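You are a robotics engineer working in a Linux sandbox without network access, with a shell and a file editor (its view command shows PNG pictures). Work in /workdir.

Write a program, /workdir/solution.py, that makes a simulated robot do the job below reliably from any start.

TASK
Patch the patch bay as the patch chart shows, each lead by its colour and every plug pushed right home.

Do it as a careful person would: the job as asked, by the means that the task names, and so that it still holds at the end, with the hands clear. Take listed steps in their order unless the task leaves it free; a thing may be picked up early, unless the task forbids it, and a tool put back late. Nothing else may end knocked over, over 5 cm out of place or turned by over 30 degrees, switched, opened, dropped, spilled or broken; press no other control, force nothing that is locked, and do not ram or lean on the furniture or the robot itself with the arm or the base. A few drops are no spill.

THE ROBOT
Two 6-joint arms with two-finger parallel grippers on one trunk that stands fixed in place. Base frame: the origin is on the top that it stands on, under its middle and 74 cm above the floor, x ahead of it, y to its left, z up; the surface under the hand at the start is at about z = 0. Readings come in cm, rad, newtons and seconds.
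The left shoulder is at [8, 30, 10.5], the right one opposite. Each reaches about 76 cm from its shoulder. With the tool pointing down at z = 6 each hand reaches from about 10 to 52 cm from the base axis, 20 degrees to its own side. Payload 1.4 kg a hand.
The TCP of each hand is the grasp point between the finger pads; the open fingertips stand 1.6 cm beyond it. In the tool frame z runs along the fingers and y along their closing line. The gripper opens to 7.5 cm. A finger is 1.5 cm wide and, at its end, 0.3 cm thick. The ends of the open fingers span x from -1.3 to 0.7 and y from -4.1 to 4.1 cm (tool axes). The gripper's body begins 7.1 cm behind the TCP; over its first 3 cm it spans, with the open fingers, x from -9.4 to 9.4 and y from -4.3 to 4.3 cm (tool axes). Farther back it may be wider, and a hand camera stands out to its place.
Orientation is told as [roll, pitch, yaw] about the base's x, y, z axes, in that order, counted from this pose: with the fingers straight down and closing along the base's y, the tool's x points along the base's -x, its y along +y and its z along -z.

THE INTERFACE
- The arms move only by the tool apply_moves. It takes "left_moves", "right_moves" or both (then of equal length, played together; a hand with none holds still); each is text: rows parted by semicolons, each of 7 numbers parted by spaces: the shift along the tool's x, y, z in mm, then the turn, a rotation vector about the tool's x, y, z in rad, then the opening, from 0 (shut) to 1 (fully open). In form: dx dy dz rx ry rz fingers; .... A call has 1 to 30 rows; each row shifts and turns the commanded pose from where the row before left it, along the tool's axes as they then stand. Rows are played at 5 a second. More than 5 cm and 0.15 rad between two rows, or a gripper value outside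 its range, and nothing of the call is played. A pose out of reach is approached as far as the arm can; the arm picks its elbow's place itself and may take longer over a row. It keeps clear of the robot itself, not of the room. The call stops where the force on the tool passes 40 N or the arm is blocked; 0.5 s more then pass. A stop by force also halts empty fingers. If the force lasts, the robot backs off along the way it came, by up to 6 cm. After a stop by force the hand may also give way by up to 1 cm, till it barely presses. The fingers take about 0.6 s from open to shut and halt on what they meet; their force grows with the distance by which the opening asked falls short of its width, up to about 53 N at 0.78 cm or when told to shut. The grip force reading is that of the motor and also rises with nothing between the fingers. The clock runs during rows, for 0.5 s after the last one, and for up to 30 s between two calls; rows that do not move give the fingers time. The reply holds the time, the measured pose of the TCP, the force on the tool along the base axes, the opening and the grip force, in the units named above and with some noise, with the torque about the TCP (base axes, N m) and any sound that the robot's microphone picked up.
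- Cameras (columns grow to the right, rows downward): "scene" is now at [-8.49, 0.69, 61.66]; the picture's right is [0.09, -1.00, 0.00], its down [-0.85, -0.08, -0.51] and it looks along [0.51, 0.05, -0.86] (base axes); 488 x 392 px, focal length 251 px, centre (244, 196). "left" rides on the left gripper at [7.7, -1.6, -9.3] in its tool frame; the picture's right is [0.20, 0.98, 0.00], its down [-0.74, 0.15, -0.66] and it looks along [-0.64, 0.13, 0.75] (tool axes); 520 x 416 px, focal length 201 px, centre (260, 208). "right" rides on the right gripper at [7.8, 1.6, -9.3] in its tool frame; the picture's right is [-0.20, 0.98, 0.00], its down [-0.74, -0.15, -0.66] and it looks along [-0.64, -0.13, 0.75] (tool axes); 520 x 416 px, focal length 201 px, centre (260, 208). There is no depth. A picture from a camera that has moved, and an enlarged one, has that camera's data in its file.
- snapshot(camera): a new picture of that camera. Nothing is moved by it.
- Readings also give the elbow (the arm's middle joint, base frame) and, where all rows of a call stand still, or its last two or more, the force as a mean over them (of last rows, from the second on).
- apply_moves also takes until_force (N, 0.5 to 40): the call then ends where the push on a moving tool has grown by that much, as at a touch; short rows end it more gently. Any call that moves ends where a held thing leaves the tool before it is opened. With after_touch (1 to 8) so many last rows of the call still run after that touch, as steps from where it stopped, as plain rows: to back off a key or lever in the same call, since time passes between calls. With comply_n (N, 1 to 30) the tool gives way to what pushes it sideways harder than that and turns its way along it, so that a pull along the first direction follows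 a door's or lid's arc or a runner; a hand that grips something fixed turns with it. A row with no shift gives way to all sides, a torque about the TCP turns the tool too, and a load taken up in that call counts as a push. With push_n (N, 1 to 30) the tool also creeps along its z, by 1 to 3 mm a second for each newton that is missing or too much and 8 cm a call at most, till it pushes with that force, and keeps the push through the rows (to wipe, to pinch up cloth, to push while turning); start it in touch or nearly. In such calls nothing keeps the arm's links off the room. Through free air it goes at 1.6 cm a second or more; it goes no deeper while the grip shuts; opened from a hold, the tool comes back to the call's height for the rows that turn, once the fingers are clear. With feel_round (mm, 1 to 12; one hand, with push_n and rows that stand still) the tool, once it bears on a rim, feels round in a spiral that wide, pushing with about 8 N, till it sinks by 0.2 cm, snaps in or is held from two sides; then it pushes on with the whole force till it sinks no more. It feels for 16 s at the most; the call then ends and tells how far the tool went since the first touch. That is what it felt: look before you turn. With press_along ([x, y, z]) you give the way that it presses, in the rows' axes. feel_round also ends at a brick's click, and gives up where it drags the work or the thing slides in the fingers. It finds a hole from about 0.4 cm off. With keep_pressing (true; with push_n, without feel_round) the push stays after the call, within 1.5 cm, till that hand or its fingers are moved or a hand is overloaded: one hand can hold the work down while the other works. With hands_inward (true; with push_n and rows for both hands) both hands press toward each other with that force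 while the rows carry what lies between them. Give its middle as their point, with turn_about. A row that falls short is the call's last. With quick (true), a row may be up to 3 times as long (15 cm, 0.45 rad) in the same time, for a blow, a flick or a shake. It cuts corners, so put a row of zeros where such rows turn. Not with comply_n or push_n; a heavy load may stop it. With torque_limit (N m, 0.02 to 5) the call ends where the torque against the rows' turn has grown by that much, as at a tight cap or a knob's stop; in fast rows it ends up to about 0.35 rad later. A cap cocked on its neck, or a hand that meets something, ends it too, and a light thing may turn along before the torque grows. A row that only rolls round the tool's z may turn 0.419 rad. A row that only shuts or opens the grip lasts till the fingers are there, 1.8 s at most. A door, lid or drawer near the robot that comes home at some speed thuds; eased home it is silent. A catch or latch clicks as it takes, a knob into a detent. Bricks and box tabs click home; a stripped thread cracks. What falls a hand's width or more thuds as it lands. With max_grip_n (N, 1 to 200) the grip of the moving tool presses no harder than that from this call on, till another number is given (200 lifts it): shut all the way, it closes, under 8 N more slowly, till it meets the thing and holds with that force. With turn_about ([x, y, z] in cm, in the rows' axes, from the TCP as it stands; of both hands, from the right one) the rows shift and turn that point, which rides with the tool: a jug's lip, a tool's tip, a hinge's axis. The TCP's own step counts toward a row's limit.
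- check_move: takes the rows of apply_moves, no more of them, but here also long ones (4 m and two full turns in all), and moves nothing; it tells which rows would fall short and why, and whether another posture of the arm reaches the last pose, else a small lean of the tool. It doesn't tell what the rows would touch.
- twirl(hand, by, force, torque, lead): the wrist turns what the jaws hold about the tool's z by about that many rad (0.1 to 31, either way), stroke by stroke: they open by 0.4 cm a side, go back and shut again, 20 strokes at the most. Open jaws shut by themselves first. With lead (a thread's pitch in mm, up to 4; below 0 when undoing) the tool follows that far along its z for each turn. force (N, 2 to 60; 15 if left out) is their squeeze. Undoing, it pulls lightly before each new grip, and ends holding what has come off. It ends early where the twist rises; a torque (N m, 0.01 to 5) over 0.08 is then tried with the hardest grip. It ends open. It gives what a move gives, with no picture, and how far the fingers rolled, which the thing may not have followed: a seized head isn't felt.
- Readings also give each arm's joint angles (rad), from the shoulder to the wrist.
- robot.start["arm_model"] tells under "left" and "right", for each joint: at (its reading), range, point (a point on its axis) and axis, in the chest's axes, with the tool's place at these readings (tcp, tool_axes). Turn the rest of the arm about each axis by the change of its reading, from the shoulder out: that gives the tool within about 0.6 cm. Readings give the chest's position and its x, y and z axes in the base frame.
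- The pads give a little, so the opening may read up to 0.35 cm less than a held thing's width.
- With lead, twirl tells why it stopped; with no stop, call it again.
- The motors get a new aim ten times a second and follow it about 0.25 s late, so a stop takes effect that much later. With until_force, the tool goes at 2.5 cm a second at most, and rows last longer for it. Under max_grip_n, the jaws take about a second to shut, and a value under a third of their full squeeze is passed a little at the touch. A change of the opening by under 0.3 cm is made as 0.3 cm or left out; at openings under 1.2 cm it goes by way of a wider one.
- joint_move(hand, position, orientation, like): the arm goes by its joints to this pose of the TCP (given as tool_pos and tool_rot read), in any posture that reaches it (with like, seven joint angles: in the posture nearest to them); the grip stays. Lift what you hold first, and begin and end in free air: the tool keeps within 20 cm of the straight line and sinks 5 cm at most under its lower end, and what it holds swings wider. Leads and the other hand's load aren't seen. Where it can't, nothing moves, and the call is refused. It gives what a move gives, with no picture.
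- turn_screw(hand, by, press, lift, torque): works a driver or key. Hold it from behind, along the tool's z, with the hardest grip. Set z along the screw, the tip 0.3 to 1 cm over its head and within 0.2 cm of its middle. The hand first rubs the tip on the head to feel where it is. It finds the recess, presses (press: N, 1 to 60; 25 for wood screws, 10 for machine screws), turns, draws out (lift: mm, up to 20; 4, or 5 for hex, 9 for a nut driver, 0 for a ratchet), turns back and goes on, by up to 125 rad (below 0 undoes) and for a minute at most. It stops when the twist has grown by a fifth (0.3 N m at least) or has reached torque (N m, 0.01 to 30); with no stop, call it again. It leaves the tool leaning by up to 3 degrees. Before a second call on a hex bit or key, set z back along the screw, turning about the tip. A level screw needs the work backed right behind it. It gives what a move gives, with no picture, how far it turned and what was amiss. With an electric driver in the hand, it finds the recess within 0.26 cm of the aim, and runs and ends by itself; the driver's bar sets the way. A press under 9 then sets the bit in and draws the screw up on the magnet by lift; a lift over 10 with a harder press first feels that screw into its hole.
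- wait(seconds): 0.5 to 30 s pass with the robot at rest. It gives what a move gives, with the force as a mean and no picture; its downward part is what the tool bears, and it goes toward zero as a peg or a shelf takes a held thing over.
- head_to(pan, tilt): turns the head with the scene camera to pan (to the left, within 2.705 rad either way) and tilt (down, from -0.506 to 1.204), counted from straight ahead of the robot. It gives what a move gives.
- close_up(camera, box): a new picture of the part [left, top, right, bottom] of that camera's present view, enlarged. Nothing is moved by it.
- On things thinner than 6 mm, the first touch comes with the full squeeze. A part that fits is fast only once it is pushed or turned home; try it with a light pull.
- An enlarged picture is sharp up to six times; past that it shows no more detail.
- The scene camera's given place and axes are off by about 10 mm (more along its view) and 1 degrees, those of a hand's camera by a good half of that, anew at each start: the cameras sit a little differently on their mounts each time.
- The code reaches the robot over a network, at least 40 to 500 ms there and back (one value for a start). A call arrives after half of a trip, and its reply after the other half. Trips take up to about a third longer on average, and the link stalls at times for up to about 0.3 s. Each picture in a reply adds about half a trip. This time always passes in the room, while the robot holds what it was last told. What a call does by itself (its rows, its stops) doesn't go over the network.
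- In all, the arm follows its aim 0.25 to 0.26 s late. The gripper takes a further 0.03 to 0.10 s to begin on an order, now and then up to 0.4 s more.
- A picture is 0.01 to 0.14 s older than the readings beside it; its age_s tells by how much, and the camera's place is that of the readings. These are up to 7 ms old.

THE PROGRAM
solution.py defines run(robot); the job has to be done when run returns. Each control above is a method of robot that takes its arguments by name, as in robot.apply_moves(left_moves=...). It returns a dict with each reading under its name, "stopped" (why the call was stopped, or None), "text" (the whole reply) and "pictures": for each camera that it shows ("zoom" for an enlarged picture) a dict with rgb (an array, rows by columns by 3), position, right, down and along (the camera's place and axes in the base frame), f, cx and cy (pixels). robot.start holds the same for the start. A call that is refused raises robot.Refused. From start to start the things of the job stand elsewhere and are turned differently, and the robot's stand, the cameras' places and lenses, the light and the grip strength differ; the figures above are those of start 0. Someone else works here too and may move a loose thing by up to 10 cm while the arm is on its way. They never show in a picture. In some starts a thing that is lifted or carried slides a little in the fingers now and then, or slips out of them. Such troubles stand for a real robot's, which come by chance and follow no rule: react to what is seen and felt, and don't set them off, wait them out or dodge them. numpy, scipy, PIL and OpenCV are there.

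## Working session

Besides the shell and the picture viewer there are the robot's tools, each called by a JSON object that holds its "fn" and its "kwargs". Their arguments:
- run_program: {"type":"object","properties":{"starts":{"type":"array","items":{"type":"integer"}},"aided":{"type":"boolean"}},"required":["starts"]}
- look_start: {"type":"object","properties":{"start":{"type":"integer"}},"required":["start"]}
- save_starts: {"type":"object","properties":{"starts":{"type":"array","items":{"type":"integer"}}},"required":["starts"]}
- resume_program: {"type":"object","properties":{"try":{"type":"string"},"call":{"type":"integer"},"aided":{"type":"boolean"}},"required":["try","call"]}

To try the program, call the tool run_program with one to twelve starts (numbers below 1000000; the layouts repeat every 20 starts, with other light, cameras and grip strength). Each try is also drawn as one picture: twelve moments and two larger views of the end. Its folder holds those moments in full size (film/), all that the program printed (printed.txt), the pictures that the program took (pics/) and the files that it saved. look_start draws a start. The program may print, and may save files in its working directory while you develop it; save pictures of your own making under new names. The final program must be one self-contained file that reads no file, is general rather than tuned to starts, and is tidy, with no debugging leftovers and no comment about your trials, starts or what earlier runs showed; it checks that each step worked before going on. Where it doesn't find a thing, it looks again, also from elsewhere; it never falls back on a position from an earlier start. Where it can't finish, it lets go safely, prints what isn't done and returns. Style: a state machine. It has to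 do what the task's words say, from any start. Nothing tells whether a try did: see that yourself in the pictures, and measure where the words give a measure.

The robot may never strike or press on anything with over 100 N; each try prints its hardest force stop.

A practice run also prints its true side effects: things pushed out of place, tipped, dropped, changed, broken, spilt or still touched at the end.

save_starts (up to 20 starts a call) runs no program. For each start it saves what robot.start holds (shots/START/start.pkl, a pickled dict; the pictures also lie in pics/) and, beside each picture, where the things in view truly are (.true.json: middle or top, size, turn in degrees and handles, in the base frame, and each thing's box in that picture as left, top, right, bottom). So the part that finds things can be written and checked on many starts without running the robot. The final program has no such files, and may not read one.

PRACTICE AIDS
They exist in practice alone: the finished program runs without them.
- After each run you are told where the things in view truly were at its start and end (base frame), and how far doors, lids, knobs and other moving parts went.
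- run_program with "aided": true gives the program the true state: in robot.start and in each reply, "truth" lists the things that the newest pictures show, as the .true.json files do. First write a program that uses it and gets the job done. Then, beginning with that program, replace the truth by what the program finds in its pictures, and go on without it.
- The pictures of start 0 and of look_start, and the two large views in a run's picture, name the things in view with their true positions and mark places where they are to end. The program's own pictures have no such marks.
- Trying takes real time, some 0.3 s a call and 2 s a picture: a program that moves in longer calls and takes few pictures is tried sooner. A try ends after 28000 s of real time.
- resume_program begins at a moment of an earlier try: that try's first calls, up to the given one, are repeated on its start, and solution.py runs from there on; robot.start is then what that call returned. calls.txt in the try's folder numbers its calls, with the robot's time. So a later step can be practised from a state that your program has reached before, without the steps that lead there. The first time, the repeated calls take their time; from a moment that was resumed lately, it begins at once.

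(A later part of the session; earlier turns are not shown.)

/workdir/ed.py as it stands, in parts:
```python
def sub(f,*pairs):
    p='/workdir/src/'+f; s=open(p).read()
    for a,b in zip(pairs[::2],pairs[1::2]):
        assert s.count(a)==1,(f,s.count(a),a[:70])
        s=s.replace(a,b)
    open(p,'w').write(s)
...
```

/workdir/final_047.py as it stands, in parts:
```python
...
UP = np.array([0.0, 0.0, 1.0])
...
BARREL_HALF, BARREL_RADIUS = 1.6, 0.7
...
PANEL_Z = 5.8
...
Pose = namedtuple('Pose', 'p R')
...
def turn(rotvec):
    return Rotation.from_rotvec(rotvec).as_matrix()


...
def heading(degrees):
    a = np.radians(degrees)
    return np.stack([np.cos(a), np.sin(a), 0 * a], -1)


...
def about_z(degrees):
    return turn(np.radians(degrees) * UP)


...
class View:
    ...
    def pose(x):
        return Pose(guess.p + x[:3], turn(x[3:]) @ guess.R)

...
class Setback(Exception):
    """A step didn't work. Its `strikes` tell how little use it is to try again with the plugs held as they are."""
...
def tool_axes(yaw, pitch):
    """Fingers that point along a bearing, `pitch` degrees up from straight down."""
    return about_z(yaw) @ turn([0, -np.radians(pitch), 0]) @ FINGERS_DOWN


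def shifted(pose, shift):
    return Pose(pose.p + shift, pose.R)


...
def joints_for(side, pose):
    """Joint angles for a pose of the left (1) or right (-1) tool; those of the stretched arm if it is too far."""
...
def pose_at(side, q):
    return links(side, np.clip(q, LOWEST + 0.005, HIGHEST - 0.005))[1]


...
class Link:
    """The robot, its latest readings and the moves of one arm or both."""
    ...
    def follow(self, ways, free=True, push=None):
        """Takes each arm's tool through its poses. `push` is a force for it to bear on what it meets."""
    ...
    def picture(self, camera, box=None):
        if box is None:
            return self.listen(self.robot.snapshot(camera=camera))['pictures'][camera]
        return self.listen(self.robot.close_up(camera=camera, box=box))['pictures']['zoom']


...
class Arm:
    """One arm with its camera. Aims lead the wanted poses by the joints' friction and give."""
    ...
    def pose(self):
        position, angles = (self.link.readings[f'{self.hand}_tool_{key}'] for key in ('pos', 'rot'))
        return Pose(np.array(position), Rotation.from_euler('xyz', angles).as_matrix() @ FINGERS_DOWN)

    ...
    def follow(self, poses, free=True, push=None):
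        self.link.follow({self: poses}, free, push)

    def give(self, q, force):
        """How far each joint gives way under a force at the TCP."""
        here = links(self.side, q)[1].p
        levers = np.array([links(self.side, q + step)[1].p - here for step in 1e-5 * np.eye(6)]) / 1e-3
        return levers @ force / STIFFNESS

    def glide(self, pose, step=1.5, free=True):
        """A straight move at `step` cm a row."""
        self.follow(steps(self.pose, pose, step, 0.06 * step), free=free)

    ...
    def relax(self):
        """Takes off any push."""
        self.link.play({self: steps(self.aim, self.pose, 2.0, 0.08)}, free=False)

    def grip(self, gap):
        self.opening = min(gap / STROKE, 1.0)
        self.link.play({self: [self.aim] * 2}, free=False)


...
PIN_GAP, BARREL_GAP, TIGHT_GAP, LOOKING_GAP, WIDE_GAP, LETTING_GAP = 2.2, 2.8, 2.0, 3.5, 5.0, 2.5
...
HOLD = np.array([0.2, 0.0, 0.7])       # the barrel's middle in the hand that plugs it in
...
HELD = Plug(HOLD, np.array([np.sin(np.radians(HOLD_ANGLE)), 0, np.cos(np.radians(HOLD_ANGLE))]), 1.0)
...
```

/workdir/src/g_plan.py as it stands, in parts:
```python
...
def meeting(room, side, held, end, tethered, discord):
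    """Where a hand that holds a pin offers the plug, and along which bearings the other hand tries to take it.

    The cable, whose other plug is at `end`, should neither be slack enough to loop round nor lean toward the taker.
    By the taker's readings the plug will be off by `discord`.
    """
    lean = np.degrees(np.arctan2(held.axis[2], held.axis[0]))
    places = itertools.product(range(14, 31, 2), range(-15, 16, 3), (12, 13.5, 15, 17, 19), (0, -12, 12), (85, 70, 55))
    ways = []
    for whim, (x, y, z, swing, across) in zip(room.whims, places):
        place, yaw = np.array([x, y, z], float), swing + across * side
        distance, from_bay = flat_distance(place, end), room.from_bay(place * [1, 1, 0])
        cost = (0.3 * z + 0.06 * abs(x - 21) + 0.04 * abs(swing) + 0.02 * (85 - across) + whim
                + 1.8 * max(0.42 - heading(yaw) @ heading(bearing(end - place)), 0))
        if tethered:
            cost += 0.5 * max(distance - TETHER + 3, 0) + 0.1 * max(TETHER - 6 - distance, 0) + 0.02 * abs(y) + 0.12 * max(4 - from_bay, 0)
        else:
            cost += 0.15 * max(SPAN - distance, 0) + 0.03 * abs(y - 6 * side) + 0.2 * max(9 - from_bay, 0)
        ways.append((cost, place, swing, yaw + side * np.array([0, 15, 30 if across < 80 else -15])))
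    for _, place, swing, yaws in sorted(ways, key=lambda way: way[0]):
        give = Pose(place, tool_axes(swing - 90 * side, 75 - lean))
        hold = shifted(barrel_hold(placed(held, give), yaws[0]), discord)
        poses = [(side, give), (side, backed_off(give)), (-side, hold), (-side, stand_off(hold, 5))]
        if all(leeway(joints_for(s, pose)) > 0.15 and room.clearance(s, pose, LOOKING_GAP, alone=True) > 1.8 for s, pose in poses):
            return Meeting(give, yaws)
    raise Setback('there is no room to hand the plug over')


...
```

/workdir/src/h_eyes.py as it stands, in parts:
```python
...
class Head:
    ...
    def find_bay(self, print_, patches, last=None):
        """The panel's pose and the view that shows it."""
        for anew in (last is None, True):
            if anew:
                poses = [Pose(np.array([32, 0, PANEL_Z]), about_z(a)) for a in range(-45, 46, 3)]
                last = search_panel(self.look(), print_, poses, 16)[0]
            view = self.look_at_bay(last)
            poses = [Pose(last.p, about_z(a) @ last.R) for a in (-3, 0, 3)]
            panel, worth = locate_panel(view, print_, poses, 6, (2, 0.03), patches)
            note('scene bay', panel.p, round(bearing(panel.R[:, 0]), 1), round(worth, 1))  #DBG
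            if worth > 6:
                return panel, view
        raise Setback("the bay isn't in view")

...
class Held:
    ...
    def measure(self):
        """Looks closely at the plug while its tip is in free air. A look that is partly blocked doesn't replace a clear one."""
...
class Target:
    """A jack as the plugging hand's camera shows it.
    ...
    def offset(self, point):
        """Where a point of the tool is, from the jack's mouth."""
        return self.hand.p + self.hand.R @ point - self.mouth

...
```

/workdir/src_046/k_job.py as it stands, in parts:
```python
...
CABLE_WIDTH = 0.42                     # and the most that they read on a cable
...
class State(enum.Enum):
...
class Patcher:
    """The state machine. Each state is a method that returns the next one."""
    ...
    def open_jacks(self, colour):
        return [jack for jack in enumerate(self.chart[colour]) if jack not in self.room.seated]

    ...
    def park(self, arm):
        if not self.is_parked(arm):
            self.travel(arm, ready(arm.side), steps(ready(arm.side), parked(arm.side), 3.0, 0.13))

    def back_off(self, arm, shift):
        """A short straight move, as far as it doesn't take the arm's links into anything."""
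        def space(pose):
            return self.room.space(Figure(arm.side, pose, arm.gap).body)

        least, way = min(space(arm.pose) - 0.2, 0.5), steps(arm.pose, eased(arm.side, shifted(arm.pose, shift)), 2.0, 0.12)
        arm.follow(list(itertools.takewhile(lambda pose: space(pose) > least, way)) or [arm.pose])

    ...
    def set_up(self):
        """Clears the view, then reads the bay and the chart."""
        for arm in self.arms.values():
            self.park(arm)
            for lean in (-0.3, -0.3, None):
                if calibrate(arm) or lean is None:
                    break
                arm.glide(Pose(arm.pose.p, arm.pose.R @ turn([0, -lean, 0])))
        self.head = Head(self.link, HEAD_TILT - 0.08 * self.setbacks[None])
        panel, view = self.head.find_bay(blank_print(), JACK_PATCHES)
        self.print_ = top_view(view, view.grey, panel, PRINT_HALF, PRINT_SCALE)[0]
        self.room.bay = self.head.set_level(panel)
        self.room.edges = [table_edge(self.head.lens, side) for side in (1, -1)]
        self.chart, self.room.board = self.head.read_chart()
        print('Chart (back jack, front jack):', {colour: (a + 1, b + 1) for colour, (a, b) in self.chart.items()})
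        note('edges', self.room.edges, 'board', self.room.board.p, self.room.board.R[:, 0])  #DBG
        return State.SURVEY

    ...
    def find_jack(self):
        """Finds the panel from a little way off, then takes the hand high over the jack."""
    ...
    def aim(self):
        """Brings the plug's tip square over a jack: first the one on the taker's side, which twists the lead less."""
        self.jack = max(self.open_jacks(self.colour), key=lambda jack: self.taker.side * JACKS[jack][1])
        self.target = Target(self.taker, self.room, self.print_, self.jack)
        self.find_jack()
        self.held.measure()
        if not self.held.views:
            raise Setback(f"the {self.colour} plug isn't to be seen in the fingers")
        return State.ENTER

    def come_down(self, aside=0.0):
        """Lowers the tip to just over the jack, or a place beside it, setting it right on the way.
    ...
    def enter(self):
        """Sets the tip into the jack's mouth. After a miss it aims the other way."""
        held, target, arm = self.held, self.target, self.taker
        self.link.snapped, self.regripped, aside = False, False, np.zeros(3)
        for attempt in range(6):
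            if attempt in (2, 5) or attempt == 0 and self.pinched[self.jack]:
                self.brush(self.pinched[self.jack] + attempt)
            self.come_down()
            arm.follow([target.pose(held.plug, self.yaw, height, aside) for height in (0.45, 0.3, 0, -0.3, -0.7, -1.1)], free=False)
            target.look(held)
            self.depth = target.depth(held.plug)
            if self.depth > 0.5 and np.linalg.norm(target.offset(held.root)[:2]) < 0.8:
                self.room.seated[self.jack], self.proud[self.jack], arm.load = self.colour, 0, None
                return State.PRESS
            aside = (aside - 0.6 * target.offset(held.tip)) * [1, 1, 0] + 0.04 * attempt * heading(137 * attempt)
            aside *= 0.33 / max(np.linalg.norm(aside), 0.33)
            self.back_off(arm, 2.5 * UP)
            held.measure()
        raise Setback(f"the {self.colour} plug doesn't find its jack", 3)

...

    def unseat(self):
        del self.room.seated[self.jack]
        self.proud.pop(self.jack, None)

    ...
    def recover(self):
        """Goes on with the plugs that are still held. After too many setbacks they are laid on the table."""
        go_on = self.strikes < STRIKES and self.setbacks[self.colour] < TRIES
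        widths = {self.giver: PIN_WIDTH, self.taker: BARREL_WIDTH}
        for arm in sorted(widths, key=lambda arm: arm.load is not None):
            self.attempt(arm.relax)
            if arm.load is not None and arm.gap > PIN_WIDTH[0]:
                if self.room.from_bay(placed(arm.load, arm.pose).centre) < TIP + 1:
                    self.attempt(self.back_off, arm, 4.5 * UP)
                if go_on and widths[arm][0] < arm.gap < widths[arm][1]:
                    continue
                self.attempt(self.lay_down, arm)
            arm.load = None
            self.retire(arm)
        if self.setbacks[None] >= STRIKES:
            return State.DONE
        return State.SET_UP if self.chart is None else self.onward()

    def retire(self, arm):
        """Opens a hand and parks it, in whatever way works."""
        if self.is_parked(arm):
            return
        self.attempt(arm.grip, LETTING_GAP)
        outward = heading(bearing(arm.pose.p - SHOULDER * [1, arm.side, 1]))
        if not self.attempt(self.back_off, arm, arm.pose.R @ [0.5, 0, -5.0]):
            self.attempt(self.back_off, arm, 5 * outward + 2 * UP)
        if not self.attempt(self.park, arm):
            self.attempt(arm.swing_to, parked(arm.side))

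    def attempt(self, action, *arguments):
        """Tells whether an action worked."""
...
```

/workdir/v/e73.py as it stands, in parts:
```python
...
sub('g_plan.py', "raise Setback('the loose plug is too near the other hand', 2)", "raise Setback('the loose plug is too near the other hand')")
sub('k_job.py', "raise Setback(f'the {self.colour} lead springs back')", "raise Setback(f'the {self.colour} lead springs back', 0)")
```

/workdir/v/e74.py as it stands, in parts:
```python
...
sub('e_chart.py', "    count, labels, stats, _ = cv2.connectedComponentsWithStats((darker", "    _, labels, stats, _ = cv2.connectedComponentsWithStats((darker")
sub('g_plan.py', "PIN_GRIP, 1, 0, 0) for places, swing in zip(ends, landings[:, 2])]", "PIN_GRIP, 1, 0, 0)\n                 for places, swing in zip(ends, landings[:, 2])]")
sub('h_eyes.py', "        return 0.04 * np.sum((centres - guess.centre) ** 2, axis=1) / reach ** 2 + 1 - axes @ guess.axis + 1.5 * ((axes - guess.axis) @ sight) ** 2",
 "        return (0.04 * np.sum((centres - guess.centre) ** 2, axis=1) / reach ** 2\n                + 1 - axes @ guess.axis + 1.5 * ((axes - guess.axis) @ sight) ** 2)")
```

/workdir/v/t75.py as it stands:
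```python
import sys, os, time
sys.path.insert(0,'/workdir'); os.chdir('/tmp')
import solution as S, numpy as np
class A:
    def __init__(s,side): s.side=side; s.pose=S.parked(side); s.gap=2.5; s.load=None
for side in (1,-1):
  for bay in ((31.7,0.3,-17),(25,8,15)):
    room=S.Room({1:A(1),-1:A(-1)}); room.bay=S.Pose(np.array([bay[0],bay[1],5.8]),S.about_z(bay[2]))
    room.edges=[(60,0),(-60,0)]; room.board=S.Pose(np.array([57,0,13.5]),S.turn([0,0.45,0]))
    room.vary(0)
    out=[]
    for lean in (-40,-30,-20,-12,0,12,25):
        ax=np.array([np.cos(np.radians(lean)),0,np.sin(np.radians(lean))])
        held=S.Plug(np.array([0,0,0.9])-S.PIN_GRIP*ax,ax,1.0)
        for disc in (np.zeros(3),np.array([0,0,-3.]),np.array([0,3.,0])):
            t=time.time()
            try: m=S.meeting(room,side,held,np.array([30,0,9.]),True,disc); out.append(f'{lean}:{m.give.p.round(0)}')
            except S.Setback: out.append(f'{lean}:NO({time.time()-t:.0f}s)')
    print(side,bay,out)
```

View /workdir/v/a.png

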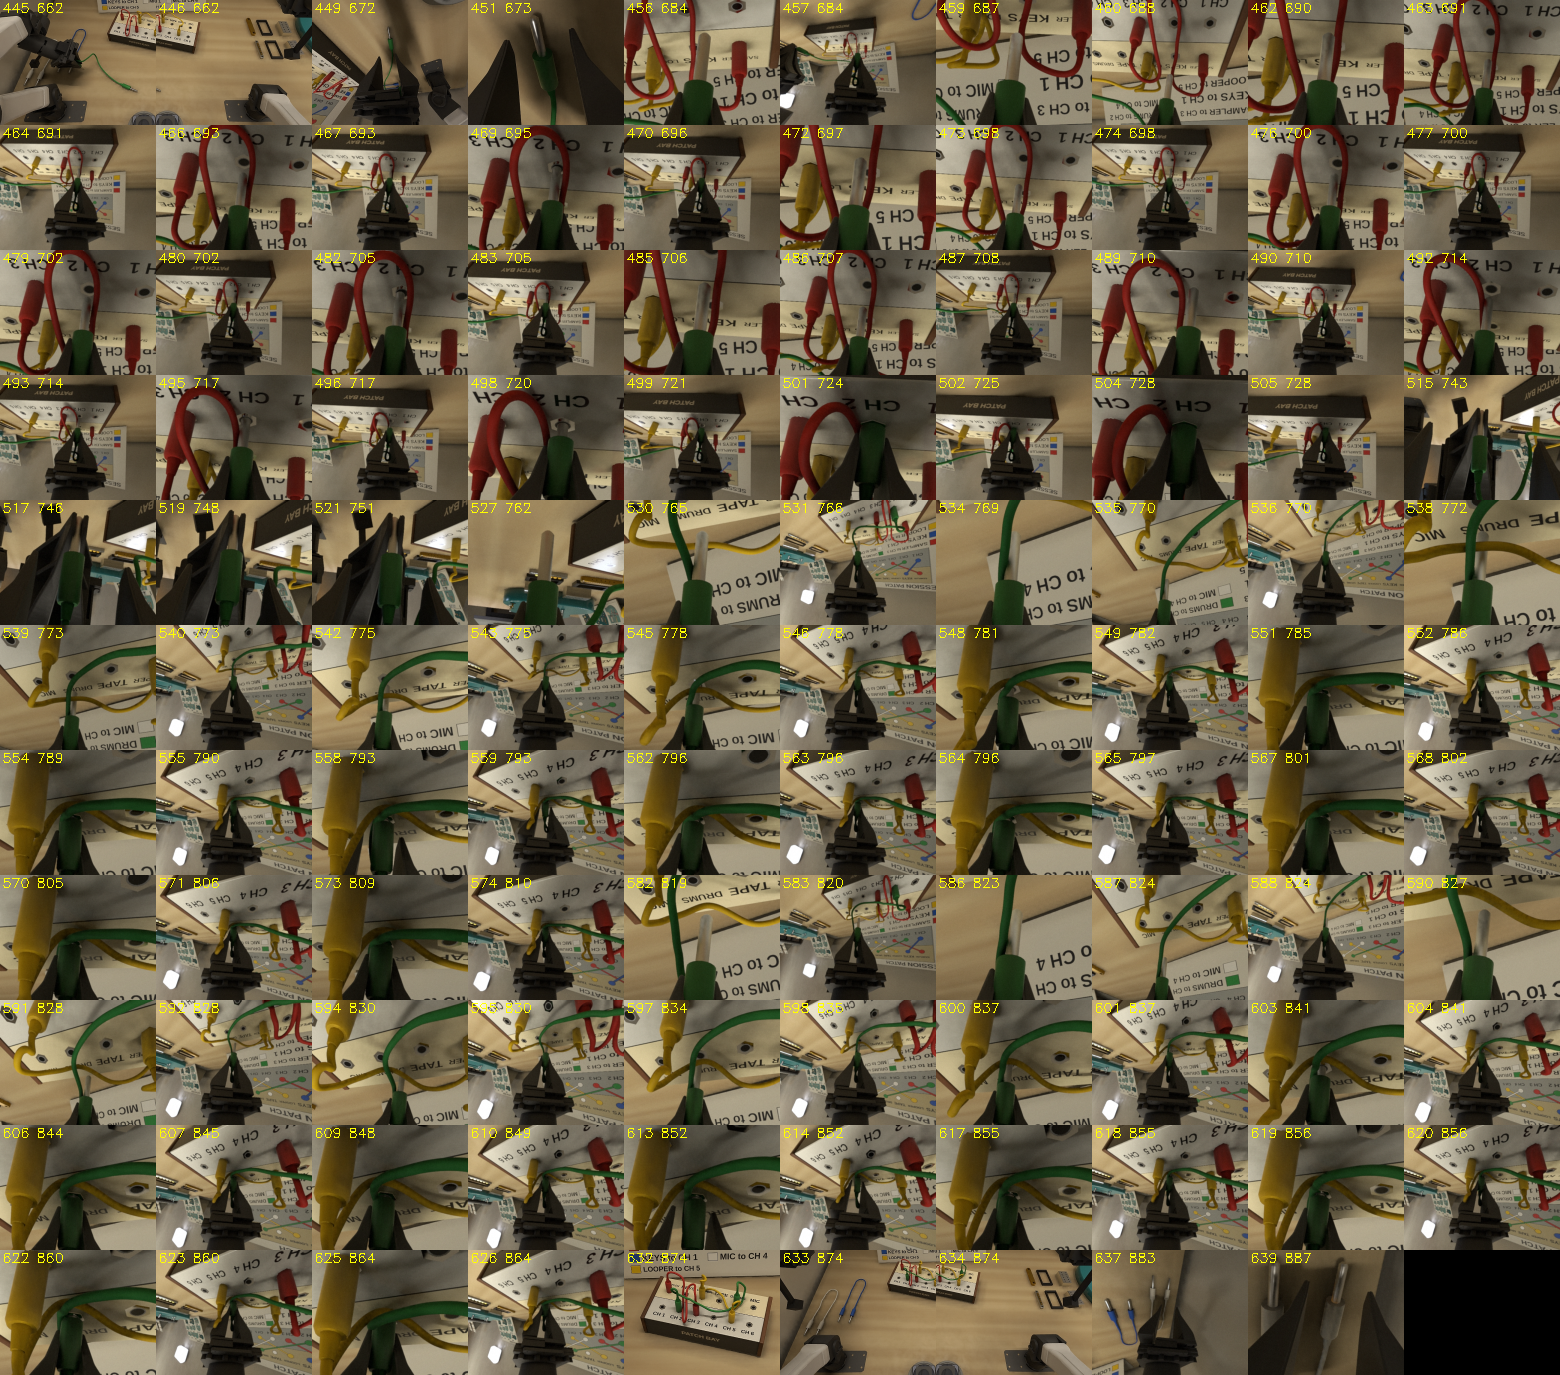

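```bash
cd /workdir && sed -n 497,512p runs/047_start307/calls.txt; cat > solution.py <<'E'
def run(robot):
    print(robot.start['text'])
E
```

```text
497 720.4 s apply_moves
498 720.5 s close_up
499 720.8 s snapshot
500 723.9 s apply_moves
501 724.0 s close_up
502 724.6 s snapshot
503 727.8 s apply_moves
504 727.9 s close_up
505 728.1 s snapshot
506 729.9 s apply_moves
507 730.9 s apply_moves
508 732.5 s apply_moves
509 732.6 s check_move
510 735.0 s apply_moves
511 735.3 s check_move
512 738.9 s apply_moves
```

{"fn": "resume_program", "kwargs": {"try": "047_start307", "call": 503}}

```text
start 307: the program ran to its end; ended at 728 s after 0 calls; force stops 0; side effects: pb green b is still touched; pb green a is still touched; pb red lead is still touched; pb green lead is still touched; picture: runs/049_start307/film.png
truly, at the start (base frame, cm): red lead middle [29.3, 14.7, 0.3]; red plug middle [18.7, 15.2, 0.7], turned -97.0 degrees; red plug middle [18.1, 10.8, 0.7], turned -97.0 degrees; blue lead middle [34.9, 29.8, 0.3]; blue plug middle [23.8, 33.1, 0.7], turned -95.0 degrees; blue plug middle [23.3, 28.7, 0.7], turned -96.0 degrees; yellow lead middle [31.4, -15.4, 0.3]; yellow plug middle [22.6, -7.5, 0.7], turned -110.0 degrees; yellow plug middle [21.1, -11.6, 0.7], turned -110.0 degrees; green lead middle [50.6, -25.6, 0.3]; green plug middle [39.0, -25.4, 0.7], turned -80.0 degrees; green plug middle [39.8, -29.7, 0.7], turned -80.0 degrees; white lead middle [29.3, 40.8, 0.3]; tailpiece middle [43.1, -39.0, 0.7], turned -90.0 degrees; guitar bridge middle [30.5, -39.0, 0.7], turned -90.0 degrees; pickup ring middle [42.7, -45.3, 0.5], turned -90.0 degrees
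truly, at the end (base frame, cm): red lead middle [38.2, 5.4, 9.5]; blue lead middle [34.9, 29.8, 0.3]; blue plug middle [23.8, 33.1, 0.7], turned -95.0 degrees; blue plug middle [23.3, 28.7, 0.7], turned -96.0 degrees; yellow lead middle [40.4, -1.0, 10.1]; green lead middle [37.3, 0.0, 12.3]; green plug middle [27.2, -10.7, 12.6], turned 178.0 degrees; white lead middle [29.3, 40.8, 0.3]; white plug middle [18.2, 44.1, 0.7], turned -96.0 degrees; white plug middle [17.8, 39.7, 0.7], turned -96.0 degrees; patch bay middle [38.3, 0.5, 3.0], turned -105.0 degrees; patch chart middle [62.7, 2.1, 13.3], turned -88.0 degrees; guitar bridge middle [30.5, -39.0, 0.7], turned -90.0 degrees; tailpiece middle [43.1, -39.0, 0.7], turned -90.0 degrees; pickup ring middle [30.5, -45.3, 0.5], turned -90.0 degrees; pickup ring middle [42.7, -45.3, 0.5], turned -90.0 degrees
clock: 727.8
left_tool_pos: [37.21, 7.48, 7.24]
left_tool_rot: [-0.049, -0.435, -0.393]
left_force: [0.1, -0.9, 19.9]
left_torque: [-0.09, -0.07, 0.09]
left_finger_gap: 1.26
left_grip_force: 54.8
left_joint angles: [0.621, 0.215, 0.0, 1.813, 0.679, 1.618, 0.208]
left_elbow: [12.2, 25.59, 36.3]
right_tool_pos: [25.65, -13.6, 12.03]
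right_tool_rot: [0.002, -0.434, 1.047]
right_force: [0.9, 2.2, -0.4]
right_torque: [-0.04, -0.03, -0.08]
right_finger_gap: 0.51
right_grip_force: 54.8
right_joint angles: [0.648, -0.281, 0.0, 2.094, 0.923, 1.403, -0.367]
right_elbow: [1.79, -33.19, 35.91]
left joints allow a turn about the tool's z of: [2.269, -1.92]
chest position: [0.02, 0.01, 10.49]
chest axes: [[1.0, 0.0, 0.0002], [0.0, 1.0, 0.0], [-0.0002, 0.0, 1.0]]
head pan, tilt: [0.0, 0.949]
heard: snap
```

```bash
cd /workdir && cat > v/exp.py <<'E'


def run(robot):
    link = Link(robot)
    link.readings = dict(robot.start, pictures={'left': link.picture('left')})
    arm = Arm(link, 'left'); arm.opening = 0
    start = arm.pose
    q = joints_for(1, start); arm.aim = pose_at(1, q + arm.give(q, -20 * UP))
    def show(what):
        r = link.readings; print(what, r['left_tool_pos'], r['left_force'], r['left_finger_gap'], re.findall('heard.*', r['text']))
    mouth = start.p + start.R @ (HOLD + BARREL_HALF * HELD.axis)
    for k in range(EXTRA):
        rocks = [np.radians(4) * heading(45 * k) for k in range(9)]
        path = [Pose(mouth + turn(w) @ (start.p - mouth), turn(w) @ start.R) for w in (np.zeros(3), *rocks, np.zeros(3))]
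        arm.follow(path, free=False, push=-20 * UP); show('rock')
    arm.relax(); show('relax')
    arm.grip(LETTING_GAP); show('open')
    arm.glide(shifted(arm.pose, arm.pose.R @ [0, 0, -3.0] + 4 * UP), 2.0); show('off')
    arm.glide(shifted(arm.pose, np.array([0, 12, 10.0])), 3.0); show('away')
E
(cat final_047.py; echo "EXTRA = 1"; cat v/exp.py) > solution.py; python3 -c "import solution"
```

```text
(no output)
```

{"fn": "resume_program", "kwargs": {"try": "047_start307", "call": 503}}

```text
start 307: the program ran to its end; ended at 737 s after 6 calls; force stops 0; side effects: pb green a is still touched; picture: runs/050_start307/film.png
truly, at the start (base frame, cm): red lead middle [29.3, 14.7, 0.3]; red plug middle [18.7, 15.2, 0.7], turned -97.0 degrees; red plug middle [18.1, 10.8, 0.7], turned -97.0 degrees; blue lead middle [34.9, 29.8, 0.3]; blue plug middle [23.8, 33.1, 0.7], turned -95.0 degrees; blue plug middle [23.3, 28.7, 0.7], turned -96.0 degrees; yellow lead middle [31.4, -15.4, 0.3]; yellow plug middle [22.6, -7.5, 0.7], turned -110.0 degrees; yellow plug middle [21.1, -11.6, 0.7], turned -110.0 degrees; green lead middle [50.6, -25.6, 0.3]; green plug middle [39.0, -25.4, 0.7], turned -80.0 degrees; green plug middle [39.8, -29.7, 0.7], turned -80.0 degrees; white lead middle [29.3, 40.8, 0.3]; tailpiece middle [43.1, -39.0, 0.7], turned -90.0 degrees; guitar bridge middle [30.5, -39.0, 0.7], turned -90.0 degrees; pickup ring middle [42.7, -45.3, 0.5], turned -90.0 degrees
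truly, at the end (base frame, cm): red lead middle [38.2, 5.5, 9.8]; red plug middle [43.2, 9.6, 6.4], turned 37.0 degrees; red plug middle [36.3, 3.1, 6.4], turned -155.0 degrees; blue lead middle [34.9, 29.8, 0.3]; blue plug middle [23.8, 33.1, 0.7], turned -95.0 degrees; blue plug middle [23.3, 28.7, 0.7], turned -96.0 degrees; yellow lead middle [40.4, -1.0, 10.1]; yellow plug middle [41.2, 1.8, 6.5], turned 112.0 degrees; yellow plug middle [34.3, -4.7, 6.4], turned 54.0 degrees; green lead middle [37.1, 0.0, 12.3]; green plug middle [27.2, -10.7, 12.6], turned 178.0 degrees; green plug middle [37.3, 6.9, 6.6], turned 48.0 degrees; white lead middle [29.3, 40.8, 0.3]; white plug middle [18.2, 44.1, 0.7], turned -96.0 degrees; white plug middle [17.8, 39.7, 0.7], turned -96.0 degrees; patch bay middle [38.3, 0.5, 3.0], turned -105.0 degrees
rock [37.21, 7.51, 7.21] [-0.9, -0.8, 20.4] 1.26 []
relax [37.4, 7.25, 7.61] [-1.6, 1.5, 0.6] 1.26 []
open [37.57, 7.39, 7.69] [-0.3, 0.3, 1.5] 2.46 []
off [36.52, 8.22, 14.38] [-0.2, -1.0, -2.5] 2.46 []
away [36.2, 20.31, 24.55] [0.1, -1.2, -2.7] 2.46 []
```

```bash
cd /workdir && (cat final_047.py; echo "EXTRA = 2"; sed 's/push=-20 \* UP/push=-(25 + 5 * k) * UP/' v/exp.py) > solution.py; python3 -c "import solution"
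```

```text
(no output)
```

{"fn": "resume_program", "kwargs": {"try": "047_start307", "call": 503}}

```text
start 307: the program ran to its end; ended at 741 s after 7 calls; force stops 0; side effects: pb green a is still touched; picture: runs/051_start307/film.png
truly, at the start (base frame, cm): red lead middle [29.3, 14.7, 0.3]; red plug middle [18.7, 15.2, 0.7], turned -97.0 degrees; red plug middle [18.1, 10.8, 0.7], turned -97.0 degrees; blue lead middle [34.9, 29.8, 0.3]; blue plug middle [23.8, 33.1, 0.7], turned -95.0 degrees; blue plug middle [23.3, 28.7, 0.7], turned -96.0 degrees; yellow lead middle [31.4, -15.4, 0.3]; yellow plug middle [22.6, -7.5, 0.7], turned -110.0 degrees; yellow plug middle [21.1, -11.6, 0.7], turned -110.0 degrees; green lead middle [50.6, -25.6, 0.3]; green plug middle [39.0, -25.4, 0.7], turned -80.0 degrees; green plug middle [39.8, -29.7, 0.7], turned -80.0 degrees; white lead middle [29.3, 40.8, 0.3]; tailpiece middle [43.1, -39.0, 0.7], turned -90.0 degrees; guitar bridge middle [30.5, -39.0, 0.7], turned -90.0 degrees; pickup ring middle [42.7, -45.3, 0.5], turned -90.0 degrees
truly, at the end (base frame, cm): red lead middle [38.3, 5.4, 10.0]; red plug middle [43.2, 9.6, 6.4], turned 37.0 degrees; red plug middle [36.3, 3.1, 6.4], turned -155.0 degrees; blue lead middle [34.9, 29.8, 0.3]; blue plug middle [23.8, 33.1, 0.7], turned -95.0 degrees; blue plug middle [23.3, 28.7, 0.7], turned -96.0 degrees; yellow lead middle [40.4, -1.0, 10.1]; yellow plug middle [41.2, 1.8, 6.5], turned 112.0 degrees; yellow plug middle [34.3, -4.7, 6.4], turned 54.0 degrees; green lead middle [37.2, 0.1, 12.3]; green plug middle [27.2, -10.7, 12.6], turned 178.0 degrees; green plug middle [37.3, 6.9, 6.6], turned 48.0 degrees; white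 lead middle [29.3, 40.8, 0.3]; white plug middle [18.2, 44.1, 0.7], turned -96.0 degrees; white plug middle [17.8, 39.7, 0.7], turned -96.0 degrees; patch bay middle [38.3, 0.5, 3.0], turned -105.0 degrees
rock [37.02, 7.68, 6.69] [-1.6, -1.7, 24.2] 1.26 []
rock [37.0, 7.72, 6.55] [0.3, -1.6, 27.2] 1.26 []
relax [37.46, 7.26, 7.54] [-6.7, 4.1, 2.9] 1.26 []
open [37.65, 7.37, 7.65] [-0.6, 1.4, 5.3] 2.46 []
off [36.55, 8.28, 14.26] [1.7, -2.6, -1.3] 2.46 []
away [36.46, 20.5, 25.06] [-2.3, -0.3, -3.1] 2.46 []
```

```bash
cd /workdir && cp final_047.py solution.py && cp -r src src_047 && cat > v/e90.py <<'E'
from ed import sub
sub('k_job.py', """        \"\"\"Goes on with the plugs that are still held. After too many setbacks they are laid on the table.\"\"\"
""", """        \"\"\"Goes on with the plugs that are still held. After too many setbacks they are laid on the table.\"\"\"
        if self.slipped_at_jack():
            self.seat()
            self.depth = 1.0
            return State.REGRIP
""")
sub('k_job.py', """    def retire(self, arm):
""", """    def slipped_at_jack(self):
        \"\"\"Whether the taker has lost its plug right over the jack, so that it may be standing there.\"\"\"
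        return (self.taker.load is not None and self.taker.gap < CABLE_WIDTH and self.jack in self.open_jacks(self.colour)
                and self.target.arm is self.taker and np.linalg.norm(self.target.offset(self.held.tip)[:2]) < 1.5)

    def retire(self, arm):
""")
sub('k_job.py', """                self.room.seated[self.jack], self.proud[self.jack], arm.load = self.colour, 0, None
""", """                self.seat()
""")
sub('k_job.py', """    def unseat(self):
""", """    def seat(self):
        self.room.seated[self.jack], self.proud[self.jack], self.taker.load = self.colour, 0, None

    def unseat(self):
""")
sub('k_job.py', """        self.link.snapped, self.regripped, aside = False, False, np.zeros(3)
""", """        self.regripped, aside = False, np.zeros(3)
""")
sub('k_job.py', """        self.target = Target(self.taker, self.room, self.print_, self.jack)
        self.find_jack()
""", """        self.target, self.link.snapped = Target(self.taker, self.room, self.print_, self.jack), False
        self.find_jack()
""")
sub('h_eyes.py', """        for anew in (last is None, True):
            if anew:
                poses = [Pose(np.array([32, 0, PANEL_Z]), about_z(a)) for a in range(-45, 46, 3)]
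""", """        yaws = range(-45, 46, 3) if last is None else range(-87, 88, 3)
        for anew in (last is None, True):
            if anew:
                poses = [Pose(np.array([32, 0, PANEL_Z]), about_z(a)) for a in yaws]
""")
sub('g_plan.py', "tool_axes(swing - 90 * side, 75 - lean))", "tool_axes(swing - 90 * side, min(75 - lean, 90)))")
sub('g_plan.py', "raise Setback('there is no room to hand the plug over')", "raise Setback('there is no room to hand the plug over', 3)")
E
PYTHONPATH=. python3 v/e90.py && ./build.sh final && timeout 200 python3 v/t75.py; grep -n "def barrel_hold" -A16 src/g_plan.py
```

```text
1 (31.7, 0.3, -17) ['-40:[20. -6. 17.]', '-40:[20. -6. 17.]', '-40:[18. -6. 17.]', '-30:[18. -6. 17.]', '-30:[18. -6. 17.]', '-30:[18. -9. 17.]', '-20:[18. -9. 17.]', '-20:[18. -9. 17.]', '-20:[18. -9. 17.]', '-12:[18. -9. 15.]', '-12:[18. -9. 15.]', '-12:[18. -9. 15.]', '0:[18. -9. 12.]', '0:[18. -9. 12.]', '0:[ 20. -15.  12.]', '12:[18. -9. 12.]', '12:[ 22. -15.  12.]', '12:[ 20. -15.  12.]', '25:[18. -9. 12.]', '25:[ 22. -15.  12.]', '25:[ 20. -15.  12.]']
1 (25, 8, 15) ['-40:[14. -9. 17.]', '-40:[14. -6. 19.]', '-40:[14. -9. 17.]', '-30:[14. -9. 17.]', '-30:[18. -9. 17.]', '-30:[14. -9. 17.]', '-20:[14. -9. 17.]', '-20:[16. -9. 19.]', '-20:[14. -9. 17.]', '-12:[14. -9. 15.]', '-12:[18. -9. 15.]', '-12:[14. -9. 15.]', '0:[18. -9. 12.]', '0:[18. -9. 12.]', '0:[14. -9. 12.]', '12:[16. -6. 12.]', '12:[ 18. -12.  12.]', '12:[16. -6. 12.]', '25:[ 20. -12.  12.]', '25:[ 20. -12.  12.]', '25:[ 20. -12.  12.]']
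-1 (31.7, 0.3, -17) ['-40:[20.  3. 17.]', '-40:[20.  3. 17.]', '-40:[20.  3. 17.]', '-30:[18.  6. 17.]', '-30:[18.  6. 17.]', '-30:[20.  3. 17.]', '-20:[18.  9. 17.]', '-20:[18.  9. 17.]', '-20:[18.  6. 17.]', '-12:[18.  9. 15.]', '-12:[18.  9. 15.]', '-12:[18.  6. 15.]', '0:[18.  9. 12.]', '0:[18.  9. 12.]', '0:[18.  9. 12.]', '12:[20. 12. 12.]', '12:[20. 12. 12.]', '12:[18.  9. 12.]', '25:[20. 12. 12.]', '25:[20. 12. 12.]', '25:[18.  9. 12.]']
-1 (25, 8, 15) ['-40:[16.  3. 19.]', '-40:[18.  3. 19.]', '-40:[14.  3. 19.]', '-30:[18.  6. 17.]', '-30:[18.  6. 17.]', '-30:[16.  3. 17.]', '-20:[16.  9. 17.]', '-20:[16.  9. 17.]', '-20:[18.  6. 17.]', '-12:[16.  9. 15.]', '-12:[16.  9. 15.]', '-12:[18.  6. 15.]', '0:[14.  6. 12.]', '0:[16.  3. 12.]', '0:[16.  6. 12.]', '12:[14.  6. 12.]', '12:[16.  3. 12.]', '12:[16.  6. 12.]', '25:[14.  6. 12.]', '25:[16.  3. 12.]', '25:[16.  6. 12.]']
349:def barrel_hold(plug, yaw, angle=HOLD_ANGLE):
350-    """The pose in which a hand that comes along a bearing holds an upright plug for plugging it in."""
351-    level = unit(heading(yaw) - plug.axis * (heading(yaw) @ plug.axis))
352-    cos, sin = np.cos(np.radians(angle)), np.sin(np.radians(angle))
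353-    x, z = sin * plug.axis - cos * level, cos * plug.axis + sin * level
354-    axes = np.column_stack([x, np.cross(z, x), z])
355-    return Pose(plug.centre - axes @ HOLD, axes)
356-
357-
358-def stand_off(hold, distance):
359-    """A pose from which the open fingers come sideways onto an upright barrel."""
360-    return shifted(hold, distance * hold.R @ unit([0.77, 0, -0.64]))
361-
362-
363-def backed_off(pose):
364-    return shifted(pose, pose.R @ [1.0, 0, -7.0])
365-
```

```bash
cd /workdir && cat > v/e91.py <<'E'
from ed import sub
sub('k_job.py', """        if self.slipped_at_jack():
""", """        for arm in self.arms.values():
            self.attempt(arm.relax)
        if self.slipped_at_jack():
""")
sub('k_job.py', """        for arm in sorted(widths, key=lambda arm: arm.load is not None):
            self.attempt(arm.relax)
""", """        for arm in sorted(widths, key=lambda arm: arm.load is not None):
""")
E
PYTHONPATH=. python3 v/e91.py && cat > v/harness2.py <<'E'


_enter, _release, _recover = Patcher.enter, Patcher.release, Patcher.recover
_dropped = []
def _drop(self):
    if _dropped:
        return _enter(self)
    _dropped.append(1)
    arm, kind = self.taker, int(abs(self.room.bay.R[1, 0]) * 1e5) % 2
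    print('forced slip, kind', kind)
    if kind:
        self.come_down()
        arm.follow([self.target.pose(self.held.plug, self.yaw, h) for h in (0.45, 0.3, 0.1)], free=False)
        arm.grip(2.2)
    else:
        _enter(self)
        self.unseat()
        arm.load = self.held.plug
        arm.grip(2.2)
    self.back_off(arm, 3.2 * UP)
    arm.grip(0)
    print('gap', arm.gap)
    self.held.measure()
    raise Setback('forced')
def _end(self):
    _release(self)
    self.park(self.taker)
    return State.DONE
def _short(self):
    state = _recover(self)
    print('after recover', state, self.link.readings['clock'])
    return State.DONE if self.link.readings['clock'] > 230 else state
Patcher.enter, Patcher.release, Patcher.recover = _drop, _end, _short
E
./build.sh v/harness2.py
```

```text
(no output)
```

{"fn": "run_program", "kwargs": {"starts": [309,310,313,306]}}

```text
start 309: the program ran to its end; ended at 262 s after 191 calls; force stops 0; side effects: pb yellow a is still touched; pb yellow b is still touched; pb yellow lead is still touched; picture: runs/052_start309/film.png
truly, at the start (base frame, cm): red lead middle [34.7, 25.9, 0.3]; red plug middle [23.6, 29.3, 0.7], turned -96.0 degrees; red plug middle [23.1, 24.9, 0.7], turned -96.0 degrees; blue lead middle [44.9, 32.6, 0.3]; blue plug middle [34.7, 38.1, 0.7], turned -107.0 degrees; blue plug middle [33.4, 33.9, 0.7], turned -107.0 degrees; yellow lead middle [33.5, -14.5, 0.3]; yellow plug middle [22.3, -11.2, 0.7], turned -96.0 degrees; yellow plug middle [21.9, -15.6, 0.7], turned -96.0 degrees; green lead middle [47.1, -22.3, 0.3]; green plug middle [35.7, -21.2, 0.7], turned -68.0 degrees; green plug middle [37.3, -25.3, 0.7], turned -68.0 degrees; white lead middle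 [40.2, 46.4, 0.3]; white plug middle [28.8, 48.9, 0.7], turned -91.0 degrees; white plug middle [28.7, 44.5, 0.7], turned -91.0 degrees; tailpiece middle [43.1, -34.0, 0.7], turned -90.0 degrees
truly, at the end (base frame, cm): red lead middle [34.7, 25.9, 0.3]; red plug middle [23.6, 29.3, 0.7], turned -96.0 degrees; red plug middle [23.1, 24.9, 0.7], turned -96.0 degrees; blue lead middle [44.9, 32.6, 0.3]; blue plug middle [34.7, 38.1, 0.7], turned -107.0 degrees; blue plug middle [33.4, 33.9, 0.7], turned -107.0 degrees; yellow lead middle [30.2, 5.5, 12.5]; yellow plug middle [32.3, 9.6, 12.5], turned -52.0 degrees; yellow plug middle [22.9, -8.5, 11.7], turned 112.0 degrees; green lead middle [47.1, -22.3, 0.3]; green plug middle [35.7, -21.2, 0.7], turned -68.0 degrees; white lead middle [40.2, 46.4, 0.3]; white plug middle [28.8, 48.9, 0.7], turned -91.0 degrees; white plug middle [28.7, 44.5, 0.7], turned -91.0 degrees; patch bay middle [30.2, 7.1, 3.0], turned -78.0 degrees; guitar bridge middle [30.5, -34.0, 0.7], turned -90.0 degrees
Chart (back jack, front jack): {'red': (1, 3), 'blue': (2, 1), 'yellow': (3, 5), 'green': (5, 2), 'white': (6, 4)}
forced slip, kind 0
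gap 0.22
ENTER: the yellow plug has left the fingers
after recover State.REGRIP 125.0
REGRIP: the left hand hasn't got the yellow plug: its fingers are 0.0 cm apart
after recover State.OFFER 144.9
PULL: the yellow plug doesn't go home
after recover State.AIM 261.9
Not done: red in back jack 1, red in front jack 3, blue in back jack 2, blue in front jack 1, yellow in back jack 3, yellow in front jack 5, green in back jack 5, green in front jack 2, white in back jack 6, white in front jack 4

start 310: the program ran to its end; ended at 172 s after 105 calls; force stops 0; side effects: pb yellow a is still touched; picture: runs/052_start310/film.png
truly, at the start (base frame, cm): red lead middle [46.1, 25.8, 0.5]; red plug middle [38.9, 23.5, 0.7], turned -72.0 degrees; red plug middle [40.2, 19.3, 0.7], turned -72.0 degrees; blue lead middle [36.6, 28.6, 0.3]; blue plug middle [25.8, 32.8, 0.7], turned -100.0 degrees; blue plug middle [25.0, 28.5, 0.7], turned -100.0 degrees; yellow lead middle [51.0, -19.5, 0.3]; yellow plug middle [39.5, -17.6, 0.7], turned -89.0 degrees; yellow plug middle [39.6, -22.0, 0.7], turned -89.0 degrees; green lead middle [31.2, -25.0, 0.3]; green plug middle [21.0, -19.5, 0.7], turned -107.0 degrees; green plug middle [19.7, -23.7, 0.7], turned -107.0 degrees; white lead middle [28.4, 46.1, 0.3]; tailpiece middle [43.1, -39.0, 0.7], turned -90.0 degrees; guitar bridge middle [30.5, -39.0, 0.7], turned -90.0 degrees; pickup ring middle [42.7, -45.3, 0.5], turned -90.0 degrees
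truly, at the end (base frame, cm): red lead middle [46.1, 25.8, 0.5]; red plug middle [38.9, 23.5, 0.7], turned -72.0 degrees; red plug middle [40.2, 19.3, 0.7], turned -72.0 degrees; blue lead middle [36.6, 28.6, 0.3]; blue plug middle [25.8, 32.8, 0.7], turned -100.0 degrees; blue plug middle [25.0, 28.5, 0.7], turned -100.0 degrees; yellow lead middle [34.8, -5.9, 13.2]; yellow plug middle [23.9, -15.2, 12.4], turned 110.0 degrees; yellow plug middle [33.3, 2.4, 6.4], turned 8.0 degrees; green lead middle [31.2, -25.0, 0.3]; green plug middle [21.0, -19.5, 0.7], turned -107.0 degrees; green plug middle [19.7, -23.7, 0.7], turned -107.0 degrees; white lead middle [28.4, 46.1, 0.3]; white plug middle [17.1, 42.7, 0.7], turned -53.0 degrees; white plug middle [19.7, 39.2, 0.7], turned -53.0 degrees; patch bay middle [30.7, 0.7, 3.0], turned -96.0 degrees
Chart (back jack, front jack): {'red': (1, 3), 'blue': (2, 1), 'yellow': (3, 5), 'green': (5, 2), 'white': (6, 4)}
forced slip, kind 1
gap 1.26
ENTER: forced
after recover State.AIM 137.8
Not done: red in back jack 1, red in front jack 3, blue in back jack 2, blue in front jack 1, yellow in front jack 5, green in back jack 5, green in front jack 2, white in back jack 6, white in front jack 4

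start 313: the program ran to its end; ended at 238 s after 135 calls; force stops 1, the hardest at 40 N; side effects: pb yellow a is still touched; pb yellow lead is still touched; picture: runs/052_start313/film.png
truly, at the start (base frame, cm): red lead middle [52.8, 15.9, 0.3]; red plug middle [43.6, 23.0, 0.7], turned -117.0 degrees; red plug middle [41.6, 19.1, 0.7], turned -117.0 degrees; blue lead middle [33.7, 28.6, 0.3]; blue plug middle [22.2, 30.2, 0.7], turned -87.0 degrees; blue plug middle [22.4, 25.8, 0.7], turned -87.0 degrees; yellow lead middle [43.3, -21.1, 0.3]; yellow plug middle [34.9, -17.9, 0.7], turned -125.0 degrees; yellow plug middle [32.4, -21.5, 0.7], turned -125.0 degrees; green lead middle [29.2, -33.6, 0.3]; green plug middle [21.0, -25.6, 0.7], turned -127.0 degrees; green plug middle [18.3, -29.1, 0.7], turned -127.0 degrees; white lead middle [34.4, 38.1, 0.3]; white plug middle [22.9, 36.7, 0.7], turned -94.0 degrees; tailpiece middle [43.1, -39.0, 0.7], turned -90.0 degrees; guitar bridge middle [30.5, -39.0, 0.7], turned -90.0 degrees
truly, at the end (base frame, cm): red lead middle [52.8, 15.9, 0.3]; red plug middle [43.6, 23.0, 0.7], turned -117.0 degrees; red plug middle [41.6, 19.1, 0.7], turned -117.0 degrees; blue lead middle [33.7, 28.6, 0.3]; blue plug middle [22.2, 30.2, 0.7], turned -87.0 degrees; yellow lead middle [15.4, 5.6, 7.5]; yellow plug middle [18.0, 15.1, 6.0], turned 14.0 degrees; yellow plug middle [18.8, -3.4, 1.1], turned -154.0 degrees; green lead middle [29.2, -33.6, 0.3]; green plug middle [21.0, -25.6, 0.7], turned -127.0 degrees; green plug middle [18.3, -29.1, 0.7], turned -127.0 degrees; white lead middle [34.4, 38.1, 0.3]; white plug middle [23.2, 41.1, 0.7], turned -94.0 degrees; white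 plug middle [22.9, 36.7, 0.7], turned -94.0 degrees; patch bay middle [28.9, 1.5, 3.0], turned -91.0 degrees; guitar bridge middle [30.5, -39.0, 0.7], turned -90.0 degrees
Chart (back jack, front jack): {'red': (1, 3), 'blue': (2, 1), 'yellow': (3, 5), 'green': (5, 2), 'white': (6, 4)}
forced slip, kind 0
gap 0.43
ENTER: the yellow plug has left the fingers
RECOVER: a move was cut short: stopped in row 8 (left hand): the force on the tool passed its limit at 40 N (the readings are from after the stop); the commanded pose is now the measured one
after recover State.OFFER 152.9
APPROACH: the yellow plug lies where the right hand cannot take it
after recover State.DRAW 206.9
APPROACH: the yellow plug lies where the right hand cannot take it
after recover State.DRAW 237.7
Not done: red in back jack 1, red in front jack 3, blue in back jack 2, blue in front jack 1, yellow in back jack 3, yellow in front jack 5, green in back jack 5, green in front jack 2, white in back jack 6, white in front jack 4

start 306: the program ran to its end; ended at 162 s after 108 calls; force stops 0; side effects: pb yellow a is still touched; picture: runs/052_start306/film.png
truly, at the start (base frame, cm): red lead middle [39.4, 30.5, 0.4]; red plug middle [28.3, 33.1, 0.7], turned -94.0 degrees; red plug middle [27.7, 28.8, 0.7], turned -92.0 degrees; blue lead middle [40.5, 35.7, 0.5]; blue plug middle [30.5, 41.9, 0.7], turned -111.0 degrees; blue plug middle [29.1, 37.7, 0.7], turned -110.0 degrees; yellow lead middle [32.0, -6.7, 0.3]; yellow plug middle [20.5, -8.4, 0.7], turned -71.0 degrees; yellow plug middle [21.9, -12.5, 0.7], turned -71.0 degrees; green lead middle [38.7, -24.8, 0.3]; green plug middle [28.5, -19.7, 0.7], turned -110.0 degrees; green plug middle [27.0,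 -23.8, 0.7], turned -110.0 degrees; white lead middle [33.1, 44.9, 0.3]; white plug middle [22.7, 50.2, 0.7], turned -106.0 degrees; tailpiece middle [38.1, -29.0, 0.7], turned -90.0 degrees; pickup ring middle [37.7, -35.3, 0.5], turned -90.0 degrees
truly, at the end (base frame, cm): red lead middle [39.4, 30.5, 0.4]; red plug middle [28.3, 33.1, 0.7], turned -94.0 degrees; red plug middle [27.7, 28.8, 0.7], turned -92.0 degrees; blue lead middle [40.5, 35.7, 0.5]; blue plug middle [30.5, 41.9, 0.7], turned -111.0 degrees; blue plug middle [29.1, 37.7, 0.7], turned -110.0 degrees; yellow lead middle [26.0, 5.7, 11.9]; yellow plug middle [15.4, -5.9, 12.0], turned 87.0 degrees; yellow plug middle [26.4, 13.0, 6.4], turned 57.0 degrees; green lead middle [38.7, -24.8, 0.3]; green plug middle [28.5, -19.7, 0.7], turned -110.0 degrees; white lead middle [33.1, 44.9, 0.3]; white plug middle [22.7, 50.2, 0.7], turned -106.0 degrees; white plug middle [21.5, 45.9, 0.7], turned -106.0 degrees; patch bay middle [24.5, 10.4, 3.0], turned -75.0 degrees; guitar bridge middle [25.5, -29.0, 0.7], turned -90.0 degrees
Chart (back jack, front jack): {'red': (1, 3), 'blue': (2, 1), 'yellow': (3, 5), 'green': (5, 2), 'white': (6, 4)}
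forced slip, kind 1
gap 1.26
ENTER: forced
after recover State.AIM 128.8
Not done: red in back jack 1, red in front jack 3, blue in back jack 2, blue in front jack 1, yellow in front jack 5, green in back jack 5, green in front jack 2, white in back jack 6, white in front jack 4
```

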